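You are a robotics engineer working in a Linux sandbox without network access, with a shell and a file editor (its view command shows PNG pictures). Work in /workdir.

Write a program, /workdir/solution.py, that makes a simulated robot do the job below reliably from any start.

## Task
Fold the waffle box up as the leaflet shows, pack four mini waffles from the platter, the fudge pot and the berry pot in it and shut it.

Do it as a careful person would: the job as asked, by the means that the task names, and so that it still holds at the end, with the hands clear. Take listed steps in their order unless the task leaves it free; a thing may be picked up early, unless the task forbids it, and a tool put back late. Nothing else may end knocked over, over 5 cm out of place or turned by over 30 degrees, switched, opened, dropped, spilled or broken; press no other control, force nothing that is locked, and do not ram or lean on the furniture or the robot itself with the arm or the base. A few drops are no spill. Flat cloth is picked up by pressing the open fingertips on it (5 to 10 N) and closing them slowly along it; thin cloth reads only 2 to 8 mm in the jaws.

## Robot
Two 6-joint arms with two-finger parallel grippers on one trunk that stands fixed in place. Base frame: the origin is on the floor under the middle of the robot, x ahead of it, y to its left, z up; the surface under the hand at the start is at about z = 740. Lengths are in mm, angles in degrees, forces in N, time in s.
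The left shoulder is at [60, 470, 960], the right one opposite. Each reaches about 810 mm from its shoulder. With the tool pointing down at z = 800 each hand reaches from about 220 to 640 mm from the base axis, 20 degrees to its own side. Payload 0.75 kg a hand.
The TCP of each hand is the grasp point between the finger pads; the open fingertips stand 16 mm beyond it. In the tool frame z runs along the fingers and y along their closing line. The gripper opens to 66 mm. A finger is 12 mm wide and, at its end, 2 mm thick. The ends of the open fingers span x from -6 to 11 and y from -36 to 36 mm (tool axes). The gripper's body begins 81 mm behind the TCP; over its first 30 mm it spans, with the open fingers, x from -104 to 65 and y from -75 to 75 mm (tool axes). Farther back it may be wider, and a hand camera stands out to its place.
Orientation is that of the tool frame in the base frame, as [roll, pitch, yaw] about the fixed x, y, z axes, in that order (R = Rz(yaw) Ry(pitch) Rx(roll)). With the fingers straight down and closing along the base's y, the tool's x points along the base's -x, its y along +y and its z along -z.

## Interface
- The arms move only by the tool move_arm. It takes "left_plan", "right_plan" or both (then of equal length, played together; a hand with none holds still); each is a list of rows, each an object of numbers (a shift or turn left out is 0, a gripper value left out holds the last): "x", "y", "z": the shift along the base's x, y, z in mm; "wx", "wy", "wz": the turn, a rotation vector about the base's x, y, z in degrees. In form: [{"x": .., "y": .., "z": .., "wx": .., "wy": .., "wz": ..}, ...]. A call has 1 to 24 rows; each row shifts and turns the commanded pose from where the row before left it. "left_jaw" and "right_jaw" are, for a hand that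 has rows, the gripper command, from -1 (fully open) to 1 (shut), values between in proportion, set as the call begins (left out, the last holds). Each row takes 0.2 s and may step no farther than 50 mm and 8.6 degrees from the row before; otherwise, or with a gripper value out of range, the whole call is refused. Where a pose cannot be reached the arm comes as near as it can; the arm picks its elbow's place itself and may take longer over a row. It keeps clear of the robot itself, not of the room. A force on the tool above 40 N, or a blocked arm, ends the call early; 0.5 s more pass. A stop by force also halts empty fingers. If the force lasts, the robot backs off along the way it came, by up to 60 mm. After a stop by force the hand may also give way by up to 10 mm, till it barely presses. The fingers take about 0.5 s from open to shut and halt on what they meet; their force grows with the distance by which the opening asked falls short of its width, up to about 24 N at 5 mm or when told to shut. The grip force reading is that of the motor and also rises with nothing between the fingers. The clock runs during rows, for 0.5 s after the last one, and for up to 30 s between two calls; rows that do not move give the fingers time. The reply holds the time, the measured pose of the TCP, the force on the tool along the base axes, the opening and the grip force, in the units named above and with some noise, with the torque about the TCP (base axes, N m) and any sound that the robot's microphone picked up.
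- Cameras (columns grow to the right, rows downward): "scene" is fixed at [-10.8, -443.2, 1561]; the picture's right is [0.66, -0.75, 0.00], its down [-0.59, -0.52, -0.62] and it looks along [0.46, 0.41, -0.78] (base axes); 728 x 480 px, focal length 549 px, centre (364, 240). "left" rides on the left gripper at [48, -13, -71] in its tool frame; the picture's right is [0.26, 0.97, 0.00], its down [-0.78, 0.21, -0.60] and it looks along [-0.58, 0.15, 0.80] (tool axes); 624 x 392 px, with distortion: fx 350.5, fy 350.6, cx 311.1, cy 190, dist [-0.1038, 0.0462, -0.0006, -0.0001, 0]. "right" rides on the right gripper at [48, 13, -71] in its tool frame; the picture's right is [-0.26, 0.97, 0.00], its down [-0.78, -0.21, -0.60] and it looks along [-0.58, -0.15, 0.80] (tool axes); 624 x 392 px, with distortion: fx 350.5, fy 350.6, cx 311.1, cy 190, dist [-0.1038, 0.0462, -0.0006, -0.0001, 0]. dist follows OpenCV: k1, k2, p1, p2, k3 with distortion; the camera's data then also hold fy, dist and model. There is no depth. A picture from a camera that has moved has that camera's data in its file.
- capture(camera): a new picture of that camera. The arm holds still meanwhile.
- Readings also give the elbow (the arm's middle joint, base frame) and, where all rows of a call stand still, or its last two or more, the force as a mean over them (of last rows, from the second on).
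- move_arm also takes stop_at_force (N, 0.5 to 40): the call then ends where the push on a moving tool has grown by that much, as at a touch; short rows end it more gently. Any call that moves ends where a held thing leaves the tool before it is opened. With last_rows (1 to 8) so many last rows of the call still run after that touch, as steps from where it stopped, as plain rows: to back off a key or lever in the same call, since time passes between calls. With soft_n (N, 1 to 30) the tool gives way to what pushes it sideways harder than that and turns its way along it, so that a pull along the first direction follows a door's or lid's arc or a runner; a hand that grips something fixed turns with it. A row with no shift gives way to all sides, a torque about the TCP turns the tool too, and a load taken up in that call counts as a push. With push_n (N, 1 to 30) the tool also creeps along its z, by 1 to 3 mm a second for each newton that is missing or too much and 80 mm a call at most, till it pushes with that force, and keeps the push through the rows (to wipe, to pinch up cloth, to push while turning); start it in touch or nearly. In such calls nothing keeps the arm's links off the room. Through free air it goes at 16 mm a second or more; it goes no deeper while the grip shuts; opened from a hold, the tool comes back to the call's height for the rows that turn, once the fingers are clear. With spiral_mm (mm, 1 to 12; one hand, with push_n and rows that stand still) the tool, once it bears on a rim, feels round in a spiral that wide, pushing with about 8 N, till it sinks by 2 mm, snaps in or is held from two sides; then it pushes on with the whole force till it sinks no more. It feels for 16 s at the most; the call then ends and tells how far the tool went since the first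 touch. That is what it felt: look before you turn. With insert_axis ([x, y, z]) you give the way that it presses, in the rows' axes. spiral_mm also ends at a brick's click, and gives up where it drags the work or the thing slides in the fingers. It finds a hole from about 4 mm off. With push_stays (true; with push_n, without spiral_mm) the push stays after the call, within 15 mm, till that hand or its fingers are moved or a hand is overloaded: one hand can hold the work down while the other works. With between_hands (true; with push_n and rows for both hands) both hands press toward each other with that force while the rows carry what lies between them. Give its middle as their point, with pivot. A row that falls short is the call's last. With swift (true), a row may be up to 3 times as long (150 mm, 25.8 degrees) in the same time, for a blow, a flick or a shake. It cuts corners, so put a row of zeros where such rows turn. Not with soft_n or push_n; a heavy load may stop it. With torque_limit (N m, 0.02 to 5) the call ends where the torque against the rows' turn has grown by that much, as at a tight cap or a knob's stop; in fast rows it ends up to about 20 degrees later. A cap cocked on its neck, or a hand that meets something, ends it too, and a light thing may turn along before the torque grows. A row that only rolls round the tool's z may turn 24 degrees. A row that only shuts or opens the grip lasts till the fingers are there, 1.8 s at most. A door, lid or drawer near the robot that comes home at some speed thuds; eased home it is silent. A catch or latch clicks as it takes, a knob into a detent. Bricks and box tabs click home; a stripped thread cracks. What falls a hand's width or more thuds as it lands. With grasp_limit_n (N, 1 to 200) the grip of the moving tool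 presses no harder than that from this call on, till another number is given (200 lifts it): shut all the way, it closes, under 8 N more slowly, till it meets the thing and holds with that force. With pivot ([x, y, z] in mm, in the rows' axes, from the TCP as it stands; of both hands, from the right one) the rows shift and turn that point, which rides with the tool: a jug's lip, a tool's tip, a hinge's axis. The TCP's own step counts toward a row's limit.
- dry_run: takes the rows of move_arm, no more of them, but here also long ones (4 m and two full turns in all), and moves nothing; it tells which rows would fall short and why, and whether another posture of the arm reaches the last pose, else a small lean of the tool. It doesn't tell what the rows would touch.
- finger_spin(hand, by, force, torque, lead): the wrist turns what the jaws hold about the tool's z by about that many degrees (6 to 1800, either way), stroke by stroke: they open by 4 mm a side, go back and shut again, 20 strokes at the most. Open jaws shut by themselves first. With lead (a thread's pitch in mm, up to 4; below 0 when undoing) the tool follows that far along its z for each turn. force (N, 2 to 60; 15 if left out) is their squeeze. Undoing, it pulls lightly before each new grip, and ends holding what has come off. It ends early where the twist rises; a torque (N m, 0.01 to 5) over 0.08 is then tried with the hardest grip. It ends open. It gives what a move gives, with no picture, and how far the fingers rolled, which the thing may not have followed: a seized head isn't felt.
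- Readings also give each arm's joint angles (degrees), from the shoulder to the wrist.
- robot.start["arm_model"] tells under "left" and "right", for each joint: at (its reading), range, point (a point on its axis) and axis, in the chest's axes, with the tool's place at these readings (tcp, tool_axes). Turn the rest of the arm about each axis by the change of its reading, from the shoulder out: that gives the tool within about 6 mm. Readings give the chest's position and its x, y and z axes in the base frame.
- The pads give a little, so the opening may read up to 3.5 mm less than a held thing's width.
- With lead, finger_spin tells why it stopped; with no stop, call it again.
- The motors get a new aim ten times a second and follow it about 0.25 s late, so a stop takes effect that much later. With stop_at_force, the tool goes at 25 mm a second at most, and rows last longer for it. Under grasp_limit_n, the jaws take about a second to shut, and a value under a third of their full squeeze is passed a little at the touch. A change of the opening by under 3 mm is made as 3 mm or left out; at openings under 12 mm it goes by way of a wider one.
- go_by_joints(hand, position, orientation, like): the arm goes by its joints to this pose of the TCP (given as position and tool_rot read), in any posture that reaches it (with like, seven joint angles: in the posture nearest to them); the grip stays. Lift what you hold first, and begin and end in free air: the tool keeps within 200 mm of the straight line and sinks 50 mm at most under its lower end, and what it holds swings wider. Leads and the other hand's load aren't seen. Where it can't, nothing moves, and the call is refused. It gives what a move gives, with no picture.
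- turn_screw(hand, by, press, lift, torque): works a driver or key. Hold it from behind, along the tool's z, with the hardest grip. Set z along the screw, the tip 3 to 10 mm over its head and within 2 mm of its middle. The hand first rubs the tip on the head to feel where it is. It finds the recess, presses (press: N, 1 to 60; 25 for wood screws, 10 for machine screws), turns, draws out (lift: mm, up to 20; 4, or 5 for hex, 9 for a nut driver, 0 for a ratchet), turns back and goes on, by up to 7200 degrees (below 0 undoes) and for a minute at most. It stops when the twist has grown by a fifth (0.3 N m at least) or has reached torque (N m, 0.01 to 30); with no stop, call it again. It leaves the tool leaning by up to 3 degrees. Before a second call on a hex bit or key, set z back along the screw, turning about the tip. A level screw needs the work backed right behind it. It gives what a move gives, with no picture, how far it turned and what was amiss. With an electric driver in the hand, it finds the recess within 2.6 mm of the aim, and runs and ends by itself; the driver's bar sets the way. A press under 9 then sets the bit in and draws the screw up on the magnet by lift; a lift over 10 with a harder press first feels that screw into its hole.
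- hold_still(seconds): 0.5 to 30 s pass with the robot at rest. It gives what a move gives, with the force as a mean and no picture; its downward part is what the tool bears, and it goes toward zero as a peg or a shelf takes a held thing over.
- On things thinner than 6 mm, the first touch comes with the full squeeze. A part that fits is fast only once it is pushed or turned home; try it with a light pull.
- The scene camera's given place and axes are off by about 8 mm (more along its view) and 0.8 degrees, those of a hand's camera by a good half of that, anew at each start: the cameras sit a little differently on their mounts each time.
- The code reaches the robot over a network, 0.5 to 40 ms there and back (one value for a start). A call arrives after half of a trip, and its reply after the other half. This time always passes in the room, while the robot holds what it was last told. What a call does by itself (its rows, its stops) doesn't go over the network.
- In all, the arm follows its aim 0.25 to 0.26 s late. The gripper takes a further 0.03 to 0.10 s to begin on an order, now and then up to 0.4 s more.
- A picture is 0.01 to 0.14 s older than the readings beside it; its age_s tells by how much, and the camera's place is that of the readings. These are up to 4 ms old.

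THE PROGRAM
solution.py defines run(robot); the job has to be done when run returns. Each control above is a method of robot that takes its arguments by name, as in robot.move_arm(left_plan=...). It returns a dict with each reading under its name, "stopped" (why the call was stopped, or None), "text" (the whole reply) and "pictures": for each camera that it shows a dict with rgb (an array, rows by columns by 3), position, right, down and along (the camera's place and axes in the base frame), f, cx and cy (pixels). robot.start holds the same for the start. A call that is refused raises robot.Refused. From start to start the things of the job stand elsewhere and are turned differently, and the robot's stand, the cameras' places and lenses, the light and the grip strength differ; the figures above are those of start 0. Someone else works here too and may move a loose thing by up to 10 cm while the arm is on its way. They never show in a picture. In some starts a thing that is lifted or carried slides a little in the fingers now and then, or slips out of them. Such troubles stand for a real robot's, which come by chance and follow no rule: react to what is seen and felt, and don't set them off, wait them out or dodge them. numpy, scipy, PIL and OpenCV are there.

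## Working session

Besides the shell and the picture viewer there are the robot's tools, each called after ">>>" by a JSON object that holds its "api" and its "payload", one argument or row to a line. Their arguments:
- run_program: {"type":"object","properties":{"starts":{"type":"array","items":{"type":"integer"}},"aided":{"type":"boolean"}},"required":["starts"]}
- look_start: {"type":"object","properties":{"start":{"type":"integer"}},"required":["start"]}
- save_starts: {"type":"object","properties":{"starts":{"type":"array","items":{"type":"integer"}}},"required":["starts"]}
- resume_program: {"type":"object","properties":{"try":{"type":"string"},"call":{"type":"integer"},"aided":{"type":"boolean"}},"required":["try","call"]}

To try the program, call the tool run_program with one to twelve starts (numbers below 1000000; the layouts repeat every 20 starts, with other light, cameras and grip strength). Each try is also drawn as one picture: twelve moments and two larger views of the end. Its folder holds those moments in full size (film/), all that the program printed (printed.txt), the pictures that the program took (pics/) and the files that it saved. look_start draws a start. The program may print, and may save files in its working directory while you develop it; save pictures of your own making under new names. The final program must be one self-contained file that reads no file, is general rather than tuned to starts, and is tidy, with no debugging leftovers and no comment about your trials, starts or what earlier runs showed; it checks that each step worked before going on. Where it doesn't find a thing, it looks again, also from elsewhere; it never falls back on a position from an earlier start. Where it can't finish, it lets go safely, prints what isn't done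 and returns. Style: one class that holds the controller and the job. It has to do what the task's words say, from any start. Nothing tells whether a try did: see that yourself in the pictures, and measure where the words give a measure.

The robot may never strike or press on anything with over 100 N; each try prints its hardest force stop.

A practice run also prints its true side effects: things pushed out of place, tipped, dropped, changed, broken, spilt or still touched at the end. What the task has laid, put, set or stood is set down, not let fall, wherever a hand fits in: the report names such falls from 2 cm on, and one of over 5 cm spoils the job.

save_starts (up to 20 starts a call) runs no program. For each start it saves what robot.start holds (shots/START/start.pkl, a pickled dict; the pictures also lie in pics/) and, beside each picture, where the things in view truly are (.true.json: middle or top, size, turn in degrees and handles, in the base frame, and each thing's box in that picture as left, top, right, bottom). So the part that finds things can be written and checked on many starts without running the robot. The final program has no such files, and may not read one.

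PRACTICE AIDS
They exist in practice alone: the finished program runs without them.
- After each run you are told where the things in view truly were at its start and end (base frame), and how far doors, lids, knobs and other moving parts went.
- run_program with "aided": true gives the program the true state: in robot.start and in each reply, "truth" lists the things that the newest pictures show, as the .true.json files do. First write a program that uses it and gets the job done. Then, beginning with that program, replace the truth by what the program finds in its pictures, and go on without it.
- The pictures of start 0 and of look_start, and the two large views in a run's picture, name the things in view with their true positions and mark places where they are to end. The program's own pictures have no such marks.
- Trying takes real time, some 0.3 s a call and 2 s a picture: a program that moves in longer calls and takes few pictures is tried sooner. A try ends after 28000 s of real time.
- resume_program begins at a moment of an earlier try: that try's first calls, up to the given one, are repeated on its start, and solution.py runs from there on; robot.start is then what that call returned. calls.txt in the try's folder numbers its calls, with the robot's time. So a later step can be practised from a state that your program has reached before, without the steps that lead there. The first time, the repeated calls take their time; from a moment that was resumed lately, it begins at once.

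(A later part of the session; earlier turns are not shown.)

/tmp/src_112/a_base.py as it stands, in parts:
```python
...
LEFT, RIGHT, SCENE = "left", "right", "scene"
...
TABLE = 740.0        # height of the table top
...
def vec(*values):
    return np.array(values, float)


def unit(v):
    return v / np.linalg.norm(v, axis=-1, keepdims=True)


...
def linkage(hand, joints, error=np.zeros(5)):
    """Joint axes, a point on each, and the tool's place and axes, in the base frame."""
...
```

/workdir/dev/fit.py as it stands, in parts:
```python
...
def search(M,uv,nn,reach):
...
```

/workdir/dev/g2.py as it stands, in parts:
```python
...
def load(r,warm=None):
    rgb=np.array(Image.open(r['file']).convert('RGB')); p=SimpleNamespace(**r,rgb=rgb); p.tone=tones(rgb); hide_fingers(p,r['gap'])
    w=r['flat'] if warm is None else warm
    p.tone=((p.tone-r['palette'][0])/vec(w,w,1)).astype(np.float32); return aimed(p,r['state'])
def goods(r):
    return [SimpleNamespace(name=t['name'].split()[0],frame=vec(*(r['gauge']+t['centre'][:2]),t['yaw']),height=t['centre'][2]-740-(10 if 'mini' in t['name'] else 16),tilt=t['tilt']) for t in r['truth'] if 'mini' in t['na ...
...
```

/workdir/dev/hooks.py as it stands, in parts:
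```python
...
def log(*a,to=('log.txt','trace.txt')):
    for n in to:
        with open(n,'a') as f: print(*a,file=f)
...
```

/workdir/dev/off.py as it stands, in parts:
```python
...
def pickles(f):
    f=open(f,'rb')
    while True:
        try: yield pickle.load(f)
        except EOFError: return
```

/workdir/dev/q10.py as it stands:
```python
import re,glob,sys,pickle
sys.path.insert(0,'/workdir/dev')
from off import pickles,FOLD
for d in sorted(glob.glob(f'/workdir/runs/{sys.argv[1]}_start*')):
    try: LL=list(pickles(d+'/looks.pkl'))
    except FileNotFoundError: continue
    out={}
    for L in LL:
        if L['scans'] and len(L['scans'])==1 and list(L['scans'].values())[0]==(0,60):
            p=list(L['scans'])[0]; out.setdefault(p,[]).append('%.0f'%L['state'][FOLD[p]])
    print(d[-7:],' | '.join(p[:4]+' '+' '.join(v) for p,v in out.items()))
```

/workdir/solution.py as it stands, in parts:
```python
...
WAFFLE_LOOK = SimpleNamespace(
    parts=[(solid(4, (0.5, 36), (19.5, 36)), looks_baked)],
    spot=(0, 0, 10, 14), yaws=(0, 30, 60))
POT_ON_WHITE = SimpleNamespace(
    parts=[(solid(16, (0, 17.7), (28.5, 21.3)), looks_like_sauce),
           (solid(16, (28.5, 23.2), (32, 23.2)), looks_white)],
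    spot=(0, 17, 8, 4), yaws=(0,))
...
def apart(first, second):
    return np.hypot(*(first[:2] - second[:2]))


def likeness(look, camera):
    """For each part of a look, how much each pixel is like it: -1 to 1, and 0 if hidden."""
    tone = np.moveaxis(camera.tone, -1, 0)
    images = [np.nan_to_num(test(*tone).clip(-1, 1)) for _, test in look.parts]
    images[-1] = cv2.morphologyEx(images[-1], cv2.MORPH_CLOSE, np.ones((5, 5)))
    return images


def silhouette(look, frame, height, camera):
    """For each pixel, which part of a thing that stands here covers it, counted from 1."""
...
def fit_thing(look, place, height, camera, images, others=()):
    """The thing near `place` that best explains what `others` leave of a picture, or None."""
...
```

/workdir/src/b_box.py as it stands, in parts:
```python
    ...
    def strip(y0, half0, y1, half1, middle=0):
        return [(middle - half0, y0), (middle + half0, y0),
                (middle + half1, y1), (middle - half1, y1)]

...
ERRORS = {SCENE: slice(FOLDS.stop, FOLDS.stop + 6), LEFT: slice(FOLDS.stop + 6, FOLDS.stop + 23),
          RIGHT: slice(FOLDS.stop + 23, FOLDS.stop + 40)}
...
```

```bash
cd /workdir/dev; cat > g3.py <<'E'
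from g2 import *
import off
def ev(look,frame,height,cam,images):
    drawn=silhouette(look,frame,height,cam); px=np.linalg.norm(vec(*frame[:2],TABLE+height)-cam.eye)/cam.focal[0]
    return np.array([(v.clip(0,1).sum(),-v.clip(-1,0).sum()) for v in [im[drawn==i] for i,im in enumerate(images,1)]]).T*px**2
res={}
for r in D:
    if r['by']!='pick_up': continue
    cam=load(r); arm=linkage(RIGHT,r['joints']+r['state'][ERRORS[RIGHT]][5:11],r['state'][ERRORS[RIGHT]]); tip=arm.tcp+arm.tool@vec(3.5,0,16)
    z=tip[2]-740; k=1 if z>65 else 2 if z>40 else 3
    aim=tip+(35*unit(arm.tool[:,2]*(X+Y)) if k==1 else 0)
    t=min(goods(r),key=lambda t:apart(t.frame,aim))
    if apart(t.frame,aim)>7: continue
    look=WAFFLE_LOOK if t.name=='mini' else POT_ON_WHITE; im=likeness(look,cam)
    f=fit_thing(look,t.frame,t.height,cam,im); e=ev(look,f.frame if f else t.frame,t.height,cam,im)
    res.setdefault((t.name,k),[]).append((f is not None,apart(f.frame,t.frame) if f else 0,e[0,0],e[1,0],(e[0]/(40+1.8*e[1])).min(),r['run'],r['n']))
for k,v in sorted(res.items()):
    a=np.array([x[:5] for x in v],float)
    print(k,len(v),'ok',int(a[:,0].sum()),'err %.1f/%.1f'%(np.median(a[:,1]),a[:,1].max()),'conf',np.percentile(a[:,2],(0,10,50)).round(),'den',np.percentile(a[:,3],(50,90,100)).round(),'ratio',np.percentile(a[:,4],(0,10,50)).round(2),[x[5:] for x in v if not x[0]][:4])
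E
python3 g3.py
```

```text
('berry', 1) 18 ok 18 err 2.7/7.8 conf [359. 369. 403.] den [22. 37. 42.] ratio [3.17 3.49 5.16] []
('berry', 2) 5 ok 5 err 1.8/4.1 conf [191. 218. 289.] den [28. 35. 39.] ratio [1.74 2.18 3.05] []
('berry', 3) 6 ok 6 err 2.8/4.1 conf [480. 505. 537.] den [25. 39. 43.] ratio [4.1  4.7  6.34] []
('fudge', 1) 29 ok 29 err 2.7/7.0 conf [275. 307. 368.] den [48. 59. 93.] ratio [1.47 2.43 2.88] []
('fudge', 2) 16 ok 13 err 1.7/3.5 conf [  0.  26. 226.] den [50. 64. 72.] ratio [0.   0.22 1.57] [('113_start114', 931), ('113_start114', 953), ('113_start123', 790)]
('fudge', 3) 7 ok 7 err 2.7/6.3 conf [442. 462. 504.] den [52. 67. 73.] ratio [2.57 3.15 3.68] []
('mini', 1) 112 ok 112 err 2.1/6.5 conf [2868. 3103. 3172.] den [151. 188. 413.] ratio [ 3.66  8.17 10.41] []
('mini', 2) 75 ok 75 err 2.5/8.2 conf [2627. 3118. 3370.] den [105. 152. 188.] ratio [ 8.73 10.65 15.02] []
('mini', 3) 77 ok 77 err 2.2/6.0 conf [2998. 3080. 3209.] den [109. 141. 183.] ratio [ 8.59 10.76 13.53] []
```

```bash
cd /workdir/dev; python3 - <<'E'
from off import *
last=None
for r in pickles('/workdir/runs/113_start123/shots.pkl'):
    for t in r['truth']:
        if t['name']=='platter' and (t['centre'],t['yaw'])!=last: last=(t['centre'],t['yaw']); print(r['n'],r['by'],last)
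E
cd ..; python3 dev/q10.py 113; sed -n '/== 2 /,$p' runs/113_start119/log.txt | head -22 | cut -c1-150; sed -n '/== 2 /,$p' runs/113_start119/trace.txt | sed -n '3,30p' | cut -c1-150
```

```text
3 calibrate ([477.0, -275.0, 744.0], -98.0)
608 seek ([480.0, -272.0, 744.0], -100.0)
639 look ([482.0, -268.0, 744.0], -99.0)
tart112 near 11 25 30 | far  10 27 38 | wall 2 2 11 20 26
tart113 near 12 28 | far  6 13 28 | wall 3 4 9 18 26
tart114 near 7 21 29 | far  3 11 15 31 | wall 1 3 9 17 27
tart115 near 12 32 | far  7 16 33 | wall 1 3 13 24
tart116 near 5 12 27 | far  10 20 32 | wall 1 2 8 18 27
tart117 near 11 26 33 | far  8 18 34 | wall 1 4 13 22
tart118 near 10 19 32 | far  10 24 36 | wall 1 3 8 18 19 19 28
tart119 near 0 16 25 41 | far  0 0 1 1 1 1 0 1 1 0 1 1 0 0 0 0 0 1 1 1 2 3 2 2
tart120 near 2 15 29 | far  -1 -1 -1 -2 -2 -3 -3 -3 -2 -2 -1 -1 -1 -1 -1 -0 -0 -0 -1 -2 -3 -2 -2 -3
tart121 near 1 8 22 30 | far  6 10 16 30 | wall 1 2 12 14 24
tart122 near 11 29 | far  7 13 31 | wall 2 2 12 21
tart123 near 6 25 41 | far  6 10 15 26 38 | wall 2 2 9 16 25
== 2 #142 t269 fold the far side up
  #145 t271 look l (388 73 1) d(-3.2 1.4 0.8|0) 290:4 
  #157 t286 look l (390 73 1) d(-3.0 1.2 0.8|0) 265:7 
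  #169 t309 look l (389 74 1) d(-2.8 2.1 0.2|0) 272:7 
  #181 t331 look l (387 74 1) d(-2.6 1.9 0.5|0) 272:8 
  #195 t355 look l (386 73 2) d(-3.2 1.3 -0.2|0) 273:6 
  #208 t378 look l (384 73 2) d(-3.3 2.0 0.1|0) 273:9 
  #222 t402 look l (381 73 3) d(-2.6 1.7 0.6|0) 276:4 
ERR fold_side:1229 crease:1146 the far side does not lift off the table
  #235 t418 look  (381 73 3) d(-2.8 1.7 0.6|0) 249:2 
  #238 t422 look l (381 73 3) d(-2.7 1.7 0.6|0) 300:4 
  #251 t438 look l (380 73 3) d(-2.6 1.2 -0.1|0) 276:4 
  #265 t462 look l (375 75 4) d(-2.7 2.1 0.7|0) 280:4 
  #279 t486 look l (371 75 4) d(-2.6 1.2 0.4|0) 276:4 
  #290 t508 look l (368 77 5) d(-3.1 1.5 -0.2|0) 265:3 
  #304 t532 look l (366 76 5) d(-3.3 1.4 0.1|0) 267:6 
  #316 t555 look l (363 77 6) d(-3.2 2.1 0.7|0) 260:7 
ERR fold_side:1229 crease:1146 the far side does not lift off the table
  #328 t570 look l (363 77 6) d(-3.3 2.3 0.6|0) 258:3 
  #331 t573 look l (363 77 6) d(-3.2 2.0 0.7|0) 264:4 
  #343 t588 look l (366 77 6) d(-3.3 1.3 -0.2|0) 264:8 
  #355 t611 look l (363 78 6) d(-2.5 1.4 0.4|0) 261:3 
  #145 t271 look l (388 73 1) d(-3.2 1.4 0.8|0) 290:4 
    #146 pinch_up:1157 l 149.6,69.7,4.6 84.0,69.6,7.5 g 65.7 0 F -6,4,1 lag -1,0,1
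    #147 pinch_up:1158 l 149.7,69.5,4.4 84.0,69.5,7.4 g 65.7 0 F 7,-6,-3 lag -1,0,2
    #148 pinch_up:1158 l 149.7,70.6,6.0 84.1,70.7,8.9 g 65.7 0 F 6,-5,-3 lag -1,-1,0
    #149 pinch_up:1158 l 148.3,70.1,6.0 82.7,70.3,9.0 g 65.7 0 F 8,-6,-3 lag 1,-0,0
    #150 pinch_up:1159 l 147.2,70.4,-1.0 81.6,70.6,2.2 g 65.7 0 F -4,3,3 lag 2,-1,1
    #151 pinch_up:1160 l 147.8,70.6,-1.5 83.1,70.9,1.4 g 64.8 0 F -5,3,24 lag 1,-1,2
    #152 pinch_up:1162 l 144.9,70.4,-0.9 85.8,70.7,1.6 g 59.2 9 F 3,-1,13 lag -2,-1,1
    #153 pinch_up:1164 l 133.8,70.6,24.1 86.2,70.5,2.4 g 52.4 0 F 2,-3,12 lag 0,-1,2
    #154 pinch_up:1169 l 139.0,70.2,20.8 84.1,70.6,4.0 g 57.4 0 F -2,1,-4 lag -1,-0,-0
    #155 pinch_up:1171 l 149.5,70.7,42.4 84.1,70.7,42.8 g 65.4 0 F 0,1,-3 lag -1,-1,2
  #157 t286 look l (390 73 1) d(-3.0 1.2 0.8|0) 265:7 
    #158 pinch_up:1157 l 150.4,72.7,6.5 85.0,72.5,10.0 g 65.4 0 F -6,4,1 lag -2,-3,-1
    #159 pinch_up:1158 l 149.7,70.7,5.7 84.4,70.9,8.7 g 65.4 0 F 7,-6,-3 lag -1,-1,0
    #160 pinch_up:1158 l 149.3,70.1,5.8 84.0,70.4,8.7 g 65.4 0 F 4,-3,-3 lag -0,-0,0
    #161 pinch_up:1159 l 148.6,70.7,-1.1 83.6,70.5,2.1 g 65.1 0 F -10,6,7 lag 0,-1,1
    #162 pinch_up:1160 l 149.3,70.5,-1.7 84.8,70.5,1.3 g 64.5 0 F -10,6,24 lag -1,-0,2
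    #163 pinch_up:1162 l 144.9,70.2,-0.4 89.8,70.2,1.6 g 55.2 7 F 5,-3,9 lag -4,-0,1
    #164 pinch_up:1164 l 128.8,71.7,34.1 87.1,71.7,2.9 g 52.1 0 F 0,-1,10 lag -3,-2,1
    #166 pinch_up:1169 l 136.7,70.3,34.5 87.0,70.4,6.6 g 57.0 0 F -2,2,-0 lag -4,-0,-3
    #167 pinch_up:1171 l 150.0,70.9,41.4 84.0,70.8,41.6 g 66.0 0 F 0,0,-3 lag -1,-1,3
  #169 t309 look l (389 74 1) d(-2.8 2.1 0.2|0) 272:7 
    #170 pinch_up:1157 l 151.9,68.8,3.0 85.9,68.8,6.2 g 66.0 0 F -7,6,1 lag -3,1,3
    #171 pinch_up:1158 l 153.0,67.1,3.3 87.0,67.0,6.2 g 66.0 0 F 3,-2,-3 lag -4,3,3
    #172 pinch_up:1158 l 149.6,69.7,6.4 83.6,69.8,9.2 g 66.0 0 F 8,-6,-3 lag -0,0,-0
    #173 pinch_up:1159 l 147.9,70.9,-1.1 82.0,71.2,2.0 g 66.0 0 F -1,1,4 lag 1,-1,1
    #174 pinch_up:1160 l 148.7,70.8,-1.4 83.0,71.2,1.4 g 65.7 0 F -5,2,25 lag 0,-1,2
    #175 pinch_up:1162 l 143.7,70.6,-0.2 89.9,70.8,1.7 g 53.9 6 F 7,-3,9 lag -4,-1,1
```

```bash
cd /workdir; cat > dev/q13.py <<'E'
import sys,re,glob,numpy as np
for run in sys.argv[2:]:
  for d in sorted(glob.glob(f'/workdir/runs/{run}_start*')):
    L=open(d+'/trace.txt').read().split('== ')
    S=[s for s in L if s.startswith(sys.argv[1]+' ')][0]
    rows=[l.split() for l in S.splitlines() if 'pinch_up' in l and l.strip().startswith('#')]
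    lines=sorted({r[1] for r in rows},key=lambda s:int(s.split(':')[1]))
    first=[next(r for r in rows if r[1]==k) for k in lines]
    P=lambda s:[float(x) for x in s.split(',')]
    o=[]
    for r in first[2:6]:
        a,b=P(r[3]),P(r[4]); 
        if abs(a[0])<abs(b[0]) and sys.argv[1]!='5' or sys.argv[1]=='5' and abs(a[1])<abs(b[1]): a,b=b,a
        k=1 if sys.argv[1]=='5' else 0
        o.append('%5.1f,%4.1f %5.1f,%4.1f g%4.1f/%2s F%-8s'%(abs(a[k]),a[2],abs(b[k]),b[2],float(r[6]),r[7],r[9]))
    cal=re.search(r'cal .*?\[(.*?)\] \[(.*?)\]',open(d+'/log.txt').read().split('== 1 ')[0].splitlines()[-1])
    e=np.array(cal.group(2 if sys.argv[1]=='5' else 1).split(),float)
    print(d[-3:],'|'.join(o[1:]),e[5:11])
E
python3 dev/q13.py 2 112 113; sed -n '/== 13 /,/== 15 /p' runs/113_start123/trace.txt | grep -v " true\|in box" | cut -c1-170
```

```text
100 151.6,-0.5  85.5, 2.2 g66.1/ 0 F0,-1,23 |142.5,-0.1  86.3, 2.2 g56.2/ 9 F1,-1,12 |132.8,24.4  87.0, 3.2 g50.5/ 0 F5,-4,9   [-1.3  0.7  0.3  3.8 -0.6 -0.5]
101 149.9,-1.3  84.3, 1.3 g65.7/ 0 F0,-1,22 |142.7,-0.9  85.3, 1.4 g57.5/ 9 F5,-3,10 |135.7,24.9  87.6, 2.4 g53.1/ 4 F6,-4,9   [ 0.3  0.4 -0.3 -0.5  2.6  3.5]
102 150.0,-1.1  84.1, 1.5 g66.0/ 0 F-1,-0,24|142.7,-0.7  84.9, 1.8 g57.8/10 F4,-3,14 |131.8,23.1  86.3, 2.4 g50.0/ 0 F1,-3,11  [ 0.  -0.   0.2  0.4  0.5  5.9]
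103 148.2,-0.9  82.5, 1.9 g65.8/ 0 F-3,2,23 |143.6,-0.3  84.0, 2.3 g59.6/ 9 F2,-1,11 |131.9,24.4  84.8, 2.9 g51.8/ 0 F3,-3,10  [-0.4  0.2  0.2  0.7 -0.1 -3.5]
104 148.0,-0.9  82.4, 2.0 g65.7/ 0 F-8,6,23 |143.7,-0.3  84.0, 2.1 g59.8/ 8 F6,-4,9  |132.2,24.1  86.5, 3.2 g50.2/ 0 F5,-2,6   [-0.2 -0.4  0.2  0.1  0.1 -2.2]
105 150.3,-1.3  84.4, 1.5 g66.0/ 0 F-1,-0,22|142.0,-0.7  84.8, 1.5 g57.3/10 F5,-3,13 |134.1,25.7  84.3, 2.3 g55.0/ 5 F6,-4,11  [-0.2 -0.2 -0.1  1.   0.8 -4.2]
106 149.8,-0.5  84.0, 2.2 g65.8/ 0 F-2,1,24 |144.1,-0.1  85.9, 2.2 g58.2/ 9 F5,-3,13 |136.3,26.3  86.4, 3.3 g54.9/ 6 F5,-4,11  [-0.7  0.  -0.   1.7  2.   1. ]
107 149.4,-0.6  83.8, 2.2 g65.7/ 0 F-5,3,23 |142.6,-0.3  84.5, 2.0 g58.1/10 F5,-2,13 |133.2,24.5  86.1, 3.0 g51.8/ 0 F4,-4,11  [-0.5  0.  -0.   1.9 -1.8  1.9]
108 147.3,-0.9  82.7, 2.0 g64.7/ 0 F-10,8,25|144.8,-0.2  86.0, 2.1 g58.9/ 9 F6,-3,12 |134.1,24.0  88.5, 2.9 g50.3/ 0 F4,-3,9   [-0.6  0.4  0.1  0.7  0.4  1.5]
109 149.3,-0.7  83.5, 2.0 g65.8/ 0 F-3,3,23 |142.6,-0.7  84.1, 1.8 g58.5/ 9 F4,-2,12 |131.0,23.6  85.4, 2.6 g50.2/ 0 F3,-3,10  [-0.3 -0.1 -0.3  1.9 -0.3  2.5]
110 151.1,-1.0  85.5, 1.6 g65.7/ 0 F4,-3,22 |141.7,-0.6  85.9, 1.8 g55.9/ 9 F7,-6,11 |132.5,23.5  86.9, 2.6 g50.2/ 0 F4,-4,10  [-0.4  0.3 -0.2  2.6 -0.1  1.8]
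111 150.0,-0.9  84.3, 1.8 g65.8/ 0 F-3,1,22 |142.8,-0.5  85.1, 1.8 g57.7/ 9 F7,-4,12 |133.1,24.4  86.0, 2.6 g51.9/ 0 F4,-3,11  [-0.3 -0.1  0.2  0.6  0.2 -0.4]
112 150.6,-1.8  84.7, 1.0 g65.9/ 0 F0,-1,21 |143.0,-0.8  85.4, 1.6 g57.6/10 F6,-4,12 |132.8,23.4  87.1, 2.2 g50.4/ 0 F6,-3,9   [ 1.  -0.4 -0.2 -4.4  2.5  2.2]
113 149.9,-1.1  84.2, 1.6 g65.8/ 0 F-0,-1,24|143.2,-0.7  85.6, 1.6 g57.7/ 8 F7,-6,10 |132.0,23.6  85.3, 2.4 g51.3/ 0 F6,-4,7   [ 0.1  0.1  0.1  0.9 -1.2  4.7]
114 147.8,-0.7  82.8, 2.3 g65.1/ 0 F-2,1,22 |143.3,-0.4  84.6, 2.1 g58.8/ 8 F7,-4,10 |133.3,24.3  85.1, 2.6 g52.9/ 0 F6,-4,8   [-1.4 -0.3 -0.6  2.7 -0.   2.4]
115 150.0,-1.4  84.4, 1.5 g65.7/ 0 F-7,4,23 |143.2,-0.9  86.2, 1.6 g57.1/10 F2,-1,11 |134.0,23.6  88.0, 2.5 g50.6/ 0 F5,-3,10  [ 1.2  0.   0.2 -4.6 -1.5  0.7]
116 150.7,-0.4  85.2, 2.2 g65.6/ 0 F2,-2,20 |143.3,-0.3  86.5, 2.2 g56.8/ 9 F8,-5,11 |135.2,25.3  86.6, 2.9 g53.6/ 5 F5,-3,10  [ 2.1  0.3  0.  -5.1 -3.6 -0.6]
117 150.5,-0.8  84.7, 1.7 g65.8/ 0 F4,-1,22 |142.8,-0.4  85.5, 1.8 g57.3/ 8 F8,-4,10 |134.6,24.9  86.2, 2.6 g53.3/ 4 F6,-5,8   [ 0.8  0.4 -0.  -2.  -2.8 -0.1]
118 151.4,-0.3  85.6, 2.0 g65.9/ 0 F3,-3,24 |142.2, 0.4  86.0, 2.3 g56.2/ 9 F7,-5,12 |134.5,25.8  85.7, 3.0 g53.8/ 5 F5,-3,11  [ 1.2 -0.2 -0.1 -3.1 -0.6  0.7]
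119 147.8,-1.5  83.1, 1.4 g64.8/ 0 F-5,3,24 |144.9,-0.9  85.8, 1.6 g59.2/ 9 F3,-1,13 |133.8,24.1  86.2, 2.4 g52.4/ 0 F2,-3,12  [ 0.1 -0.1 -0.1 -1.3  1.4 -2.1]
120 149.9,-0.3  84.2, 2.0 g65.7/ 0 F2,-1,24 |142.1,-0.3  84.5, 2.1 g57.6/ 9 F5,-2,14 |131.6,24.4  84.4, 2.8 g51.9/ 0 F2,-3,12  [-1.2  0.7  0.4  3.9 -0.7 -0.6]
121 150.2,-1.0  84.5, 1.4 g65.7/ 0 F-0,-1,20|141.7,-0.5  84.9, 1.6 g56.9/ 9 F6,-4,12 |131.1,24.3  84.5, 2.7 g51.4/ 0 F4,-4,10  [ 0.3  0.3 -0.2 -0.5  2.6  3.1]
122 150.2,-1.0  84.6, 1.7 g65.7/ 0 F-2,1,21 |142.5,-0.7  85.2, 1.8 g57.4/ 9 F4,-3,11 |132.4,24.3  85.9, 2.6 g51.3/ 0 F4,-4,11  [0.1 0.1 0.1 0.4 0.4 5.1]
123 150.2,-0.5  84.5, 2.1 g65.7/ 0 F3,-3,27 |143.2,-0.3  85.5, 2.1 g57.7/ 9 F3,-2,11 |132.6,24.0  86.7, 2.9 g50.6/ 0 F2,-2,11  [-0.4  0.3  0.2  0.8 -0.2 -3.3]
== 13 #535 t1146 pack a waffle
    #536 bring_tray:1121 r 31.7,-85.1,27.3 g 8.4 33 F 3,3,-3 lag -3,-3,-2
    #537 carry:1058 r 35.1,-174.1,23.7 g 8.4 33 F 5,4,-2 lag -1,-1,2
  #539 t1150 look l (371 -30 4) d(2.4 1.4 0.6|0) top=90/86 167:2 
    #540 bring_tray:1125 r 27.2,-87.8,23.7 g 8.4 33 F -2,-1,16 lag -1,-1,1
    #541 leave_tray_at:1133 r 30.4,-89.3,24.5 g 8.4 33 F 2,2,-2 lag -4,1,1
    #542 leave_tray_at:1134 r 30.9,-76.9,25.0 30.7,-109.3,24.9 g 32.4 0 F 0,1,-3 lag -5,0,0
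    #543 leave_tray_at:1135 r 30.2,-77.2,99.2 29.9,-109.6,99.2 g 32.4 0 F 1,1,-2 lag -4,1,1
    #544 approach:1011 r -45.5,51.0,171.0 -45.5,-15.0,170.9 g 66.0 0 F -5,-6,-2 lag 0,-3,-1
  #546 t1157 look r (375 -31 3) d(2.2 0.8 0.0|0) bw=36/35 227:7 
    #547 seek:1448 r -81.3,-263.3,227.6 -71.1,-328.5,227.8 g 66.0 0 F 4,2,1 lag 0,1,2
    #548 seek w(97 -205|-13) w(83 -289|-6) w(-3 -272|-14) p(181 -223|-3) p(165 -305|-3)
    #549 pick_up:1527 r -27.2,-232.4,136.8 -42.9,-296.5,136.9 g 66.0 0 F 0,0,2 lag 0,0,1
    #550 pick_up:1528 r -27.7,-233.4,72.9 -43.8,-297.4,72.9 g 66.0 0 F 1,1,2 lag 1,1,2
    #551 sight [ 4. -1.]
    #552 pick_up:1533 r 10.4,-246.1,45.4 -7.0,-309.7,45.6 g 66.0 0 F -1,-1,2 lag 2,4,4
    #553 sight [ 1.  -1.5]
    #574 felt 2.0 F 1.8 0.2 0.5 1.4 0.8 1.4 1.5 0.8 1.5 1.7 1.4 1.1 2.4 1.1 0.0 2.2 1.2 1.8 2.0 3.2 11.6
    #574 felt r 13.4,-242.3,9.9 -3.9,-305.9,9.9 g 65.9 0 F 0,-1,12 lag -3,1,-1
    #575 sight [-1.5  1.5]
    #576 pick_up:1538 r 11.5,-249.9,9.7 -1.1,-299.3,9.7 g 51.0 3 F -1,-1,9 lag -4,2,-1
    #577 pick_up:1541 r 11.9,-253.7,86.9 0.9,-294.5,86.9 g 42.2 12 F 1,1,-3 lag -3,0,1
    #577 pick w(1 -273|-15) az -11 h 0.0 42.2
    #578 put_down:1554 r 55.6,57.7,86.4 55.5,16.3,86.3 g 41.4 6 F -4,-6,-0 lag -2,-1,1
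  #579 t1198 look  (376 -32 3) d(2.7 0.4 0.3|0) 164:4  held(-4 -2 6|0) g41
    #580 lower_load:1547 r 55.6,57.6,49.4 55.5,16.2,49.2 g 41.4 6 F 1,0,2 lag -2,-1,-1
    #601 felt 0.0 F 0.7 1.4 0.3 1.2 1.5 1.6 2.1 0.4 0.8 -2.2 -1.2 2.4 1.4 1.5 0.5 1.4 2.3 0.8 0.4 0.5 2.1
    #601 felt r 54.8,58.6,8.0 54.6,17.1,7.9 g 41.5 6 F -5,-5,2 lag -2,0,-1
    #602 put_down:1561 r 55.5,68.3,7.6 55.2,8.8,7.1 g 59.5 0 F 2,2,1 lag -3,-1,-1
    #603 put_down:1562 r 54.1,65.6,95.8 54.0,6.1,95.9 g 59.5 0 F 1,2,-3 lag -0,0,2
    #603 put [52. 36.] held at m(50 36 92|-0 0) m(18 -187 18|-10 0) m(84 -287 18|-9 0) m(102 -205 18|-14 0) f(187 -224 24|-3 0) b(168 -306 24|-24 0)
    #604 approach:1011 r -42.7,49.1,168.4 -42.8,-16.9,168.1 g 66.0 0 F 3,4,-2 lag -2,-1,2
  #606 t1229 look r (375 -31 3) d(1.8 1.1 -0.1|0) 242:9 
== 14 #606 t1229 pack a waffle
    #607 seek:1448 r -77.9,-264.8,227.7 -67.5,-330.0,227.8 g 66.0 0 F 4,2,0 lag -2,2,2
    #608 seek w(100 -202|-13) w(85 -286|-7) p(186 -222|-3) p(168 -304|-3)
    #609 pick_up:1527 r 58.3,-249.7,135.8 50.5,-315.3,136.1 g 66.0 0 F -3,-2,1 lag -2,1,2
    #610 pick_up:1528 r 57.6,-250.2,75.1 49.5,-315.7,75.1 g 66.0 0 F -0,1,1 lag -1,1,-1
    #611 sight [4. 1.]
    #612 pick_up:1533 r 95.9,-256.8,47.8 85.4,-321.9,47.9 g 66.0 0 F -1,-0,2 lag 0,4,2
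    #613 sight [ 0.5 -2.5]
    #634 felt 2.0 F 0.9 1.0 2.0 2.4 1.2 0.6 1.3 2.1 0.8 1.3 1.5 2.1 2.2 2.7 1.1 1.0 2.2 1.4 1.2 3.1 6.6
    #634 felt r 96.8,-251.8,10.5 86.7,-316.8,10.1 g 65.8 0 F -0,1,7 lag -1,-1,-2
    #635 sight [-1.   0.5]
    #636 pick_up:1538 r 96.5,-265.7,10.1 89.7,-310.6,10.1 g 45.4 4 F -2,-2,8 lag -2,3,-2
    #637 pick_up:1541 r 97.7,-266.5,83.8 90.3,-311.1,83.9 g 45.2 2 F 1,-2,-4 lag -3,3,4
    #637 pick w(89 -285|-9) az -4 h 0.0 45.2
    #638 put_down:1554 r 52.4,-9.7,87.9 52.5,-54.9,87.8 g 45.2 3 F -4,-4,1 lag 1,0,-0
  #639 t1270 look  (376 -32 3) d(2.7 -0.0 0.2|0) 160:6  held(-3 -2 8|0) g45
    #640 lower_load:1547 r 53.7,-7.2,49.0 53.6,-52.4,49.0 g 45.2 3 F -0,1,2 lag -1,-1,-0
    #662 felt 0.0 F 2.0 1.8 1.3 2.6 1.2 1.5 1.5 0.7 2.2 1.2 0.7 1.6 0.2 1.2 1.1 1.2 1.9 1.2 1.1 1.7 2.1 0.7
    #662 felt r 53.7,-8.2,6.5 53.4,-53.4,6.6 g 45.2 3 F -3,-4,1 lag -2,1,-0
    #663 put_down:1561 r 54.0,-0.1,6.4 53.8,-59.3,6.4 g 59.2 0 F -2,-1,1 lag -2,0,0
    #664 put_down:1562 r 56.2,-2.9,96.1 55.6,-62.1,96.3 g 59.2 0 F 1,2,-2 lag -3,1,1
    #664 put [ 52. -32.] held at m(48 37 13|-1 0) m(46 -34 95|-0 0) m(20 -182 18|-10 0) m(104 -201 18|-14 0) f(188 -219 24|-3 0) b(170 -301 24|-23 0)
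    #665 approach:1011 r -47.1,47.8,172.7 -47.1,-18.2,172.6 g 66.0 0 F -4,-5,-1 lag 2,0,-3
  #667 t1301 look r (375 -31 3) d(2.2 0.6 0.0|0) 230:7 
== 15 #667 t1301 pack a waffle
```

```bash
cd /workdir && wc -l src/*.py && ls runs | tail -30
```

```text
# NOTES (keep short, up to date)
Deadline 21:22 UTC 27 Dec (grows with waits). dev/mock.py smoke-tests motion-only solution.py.
  152 src/a_base.py
  288 src/b_box.py
  133 src/c_goods.py
  144 src/d_poses.py
  303 src/e_ctl.py
  399 src/f_fold.py
  238 src/g_pack.py
   75 src/h_run.py
    4 src/z_main.py
 1736 total
111_start0
111_start12
111_start16
111_start17
111_start19
111_start36
112_start100
112_start101
112_start102
112_start103
112_start104
112_start105
112_start106
112_start107
112_start108
112_start109
112_start110
112_start111
113_start112
113_start113
113_start114
113_start115
113_start116
113_start117
113_start118
113_start119
113_start120
113_start121
113_start122
113_start123
```

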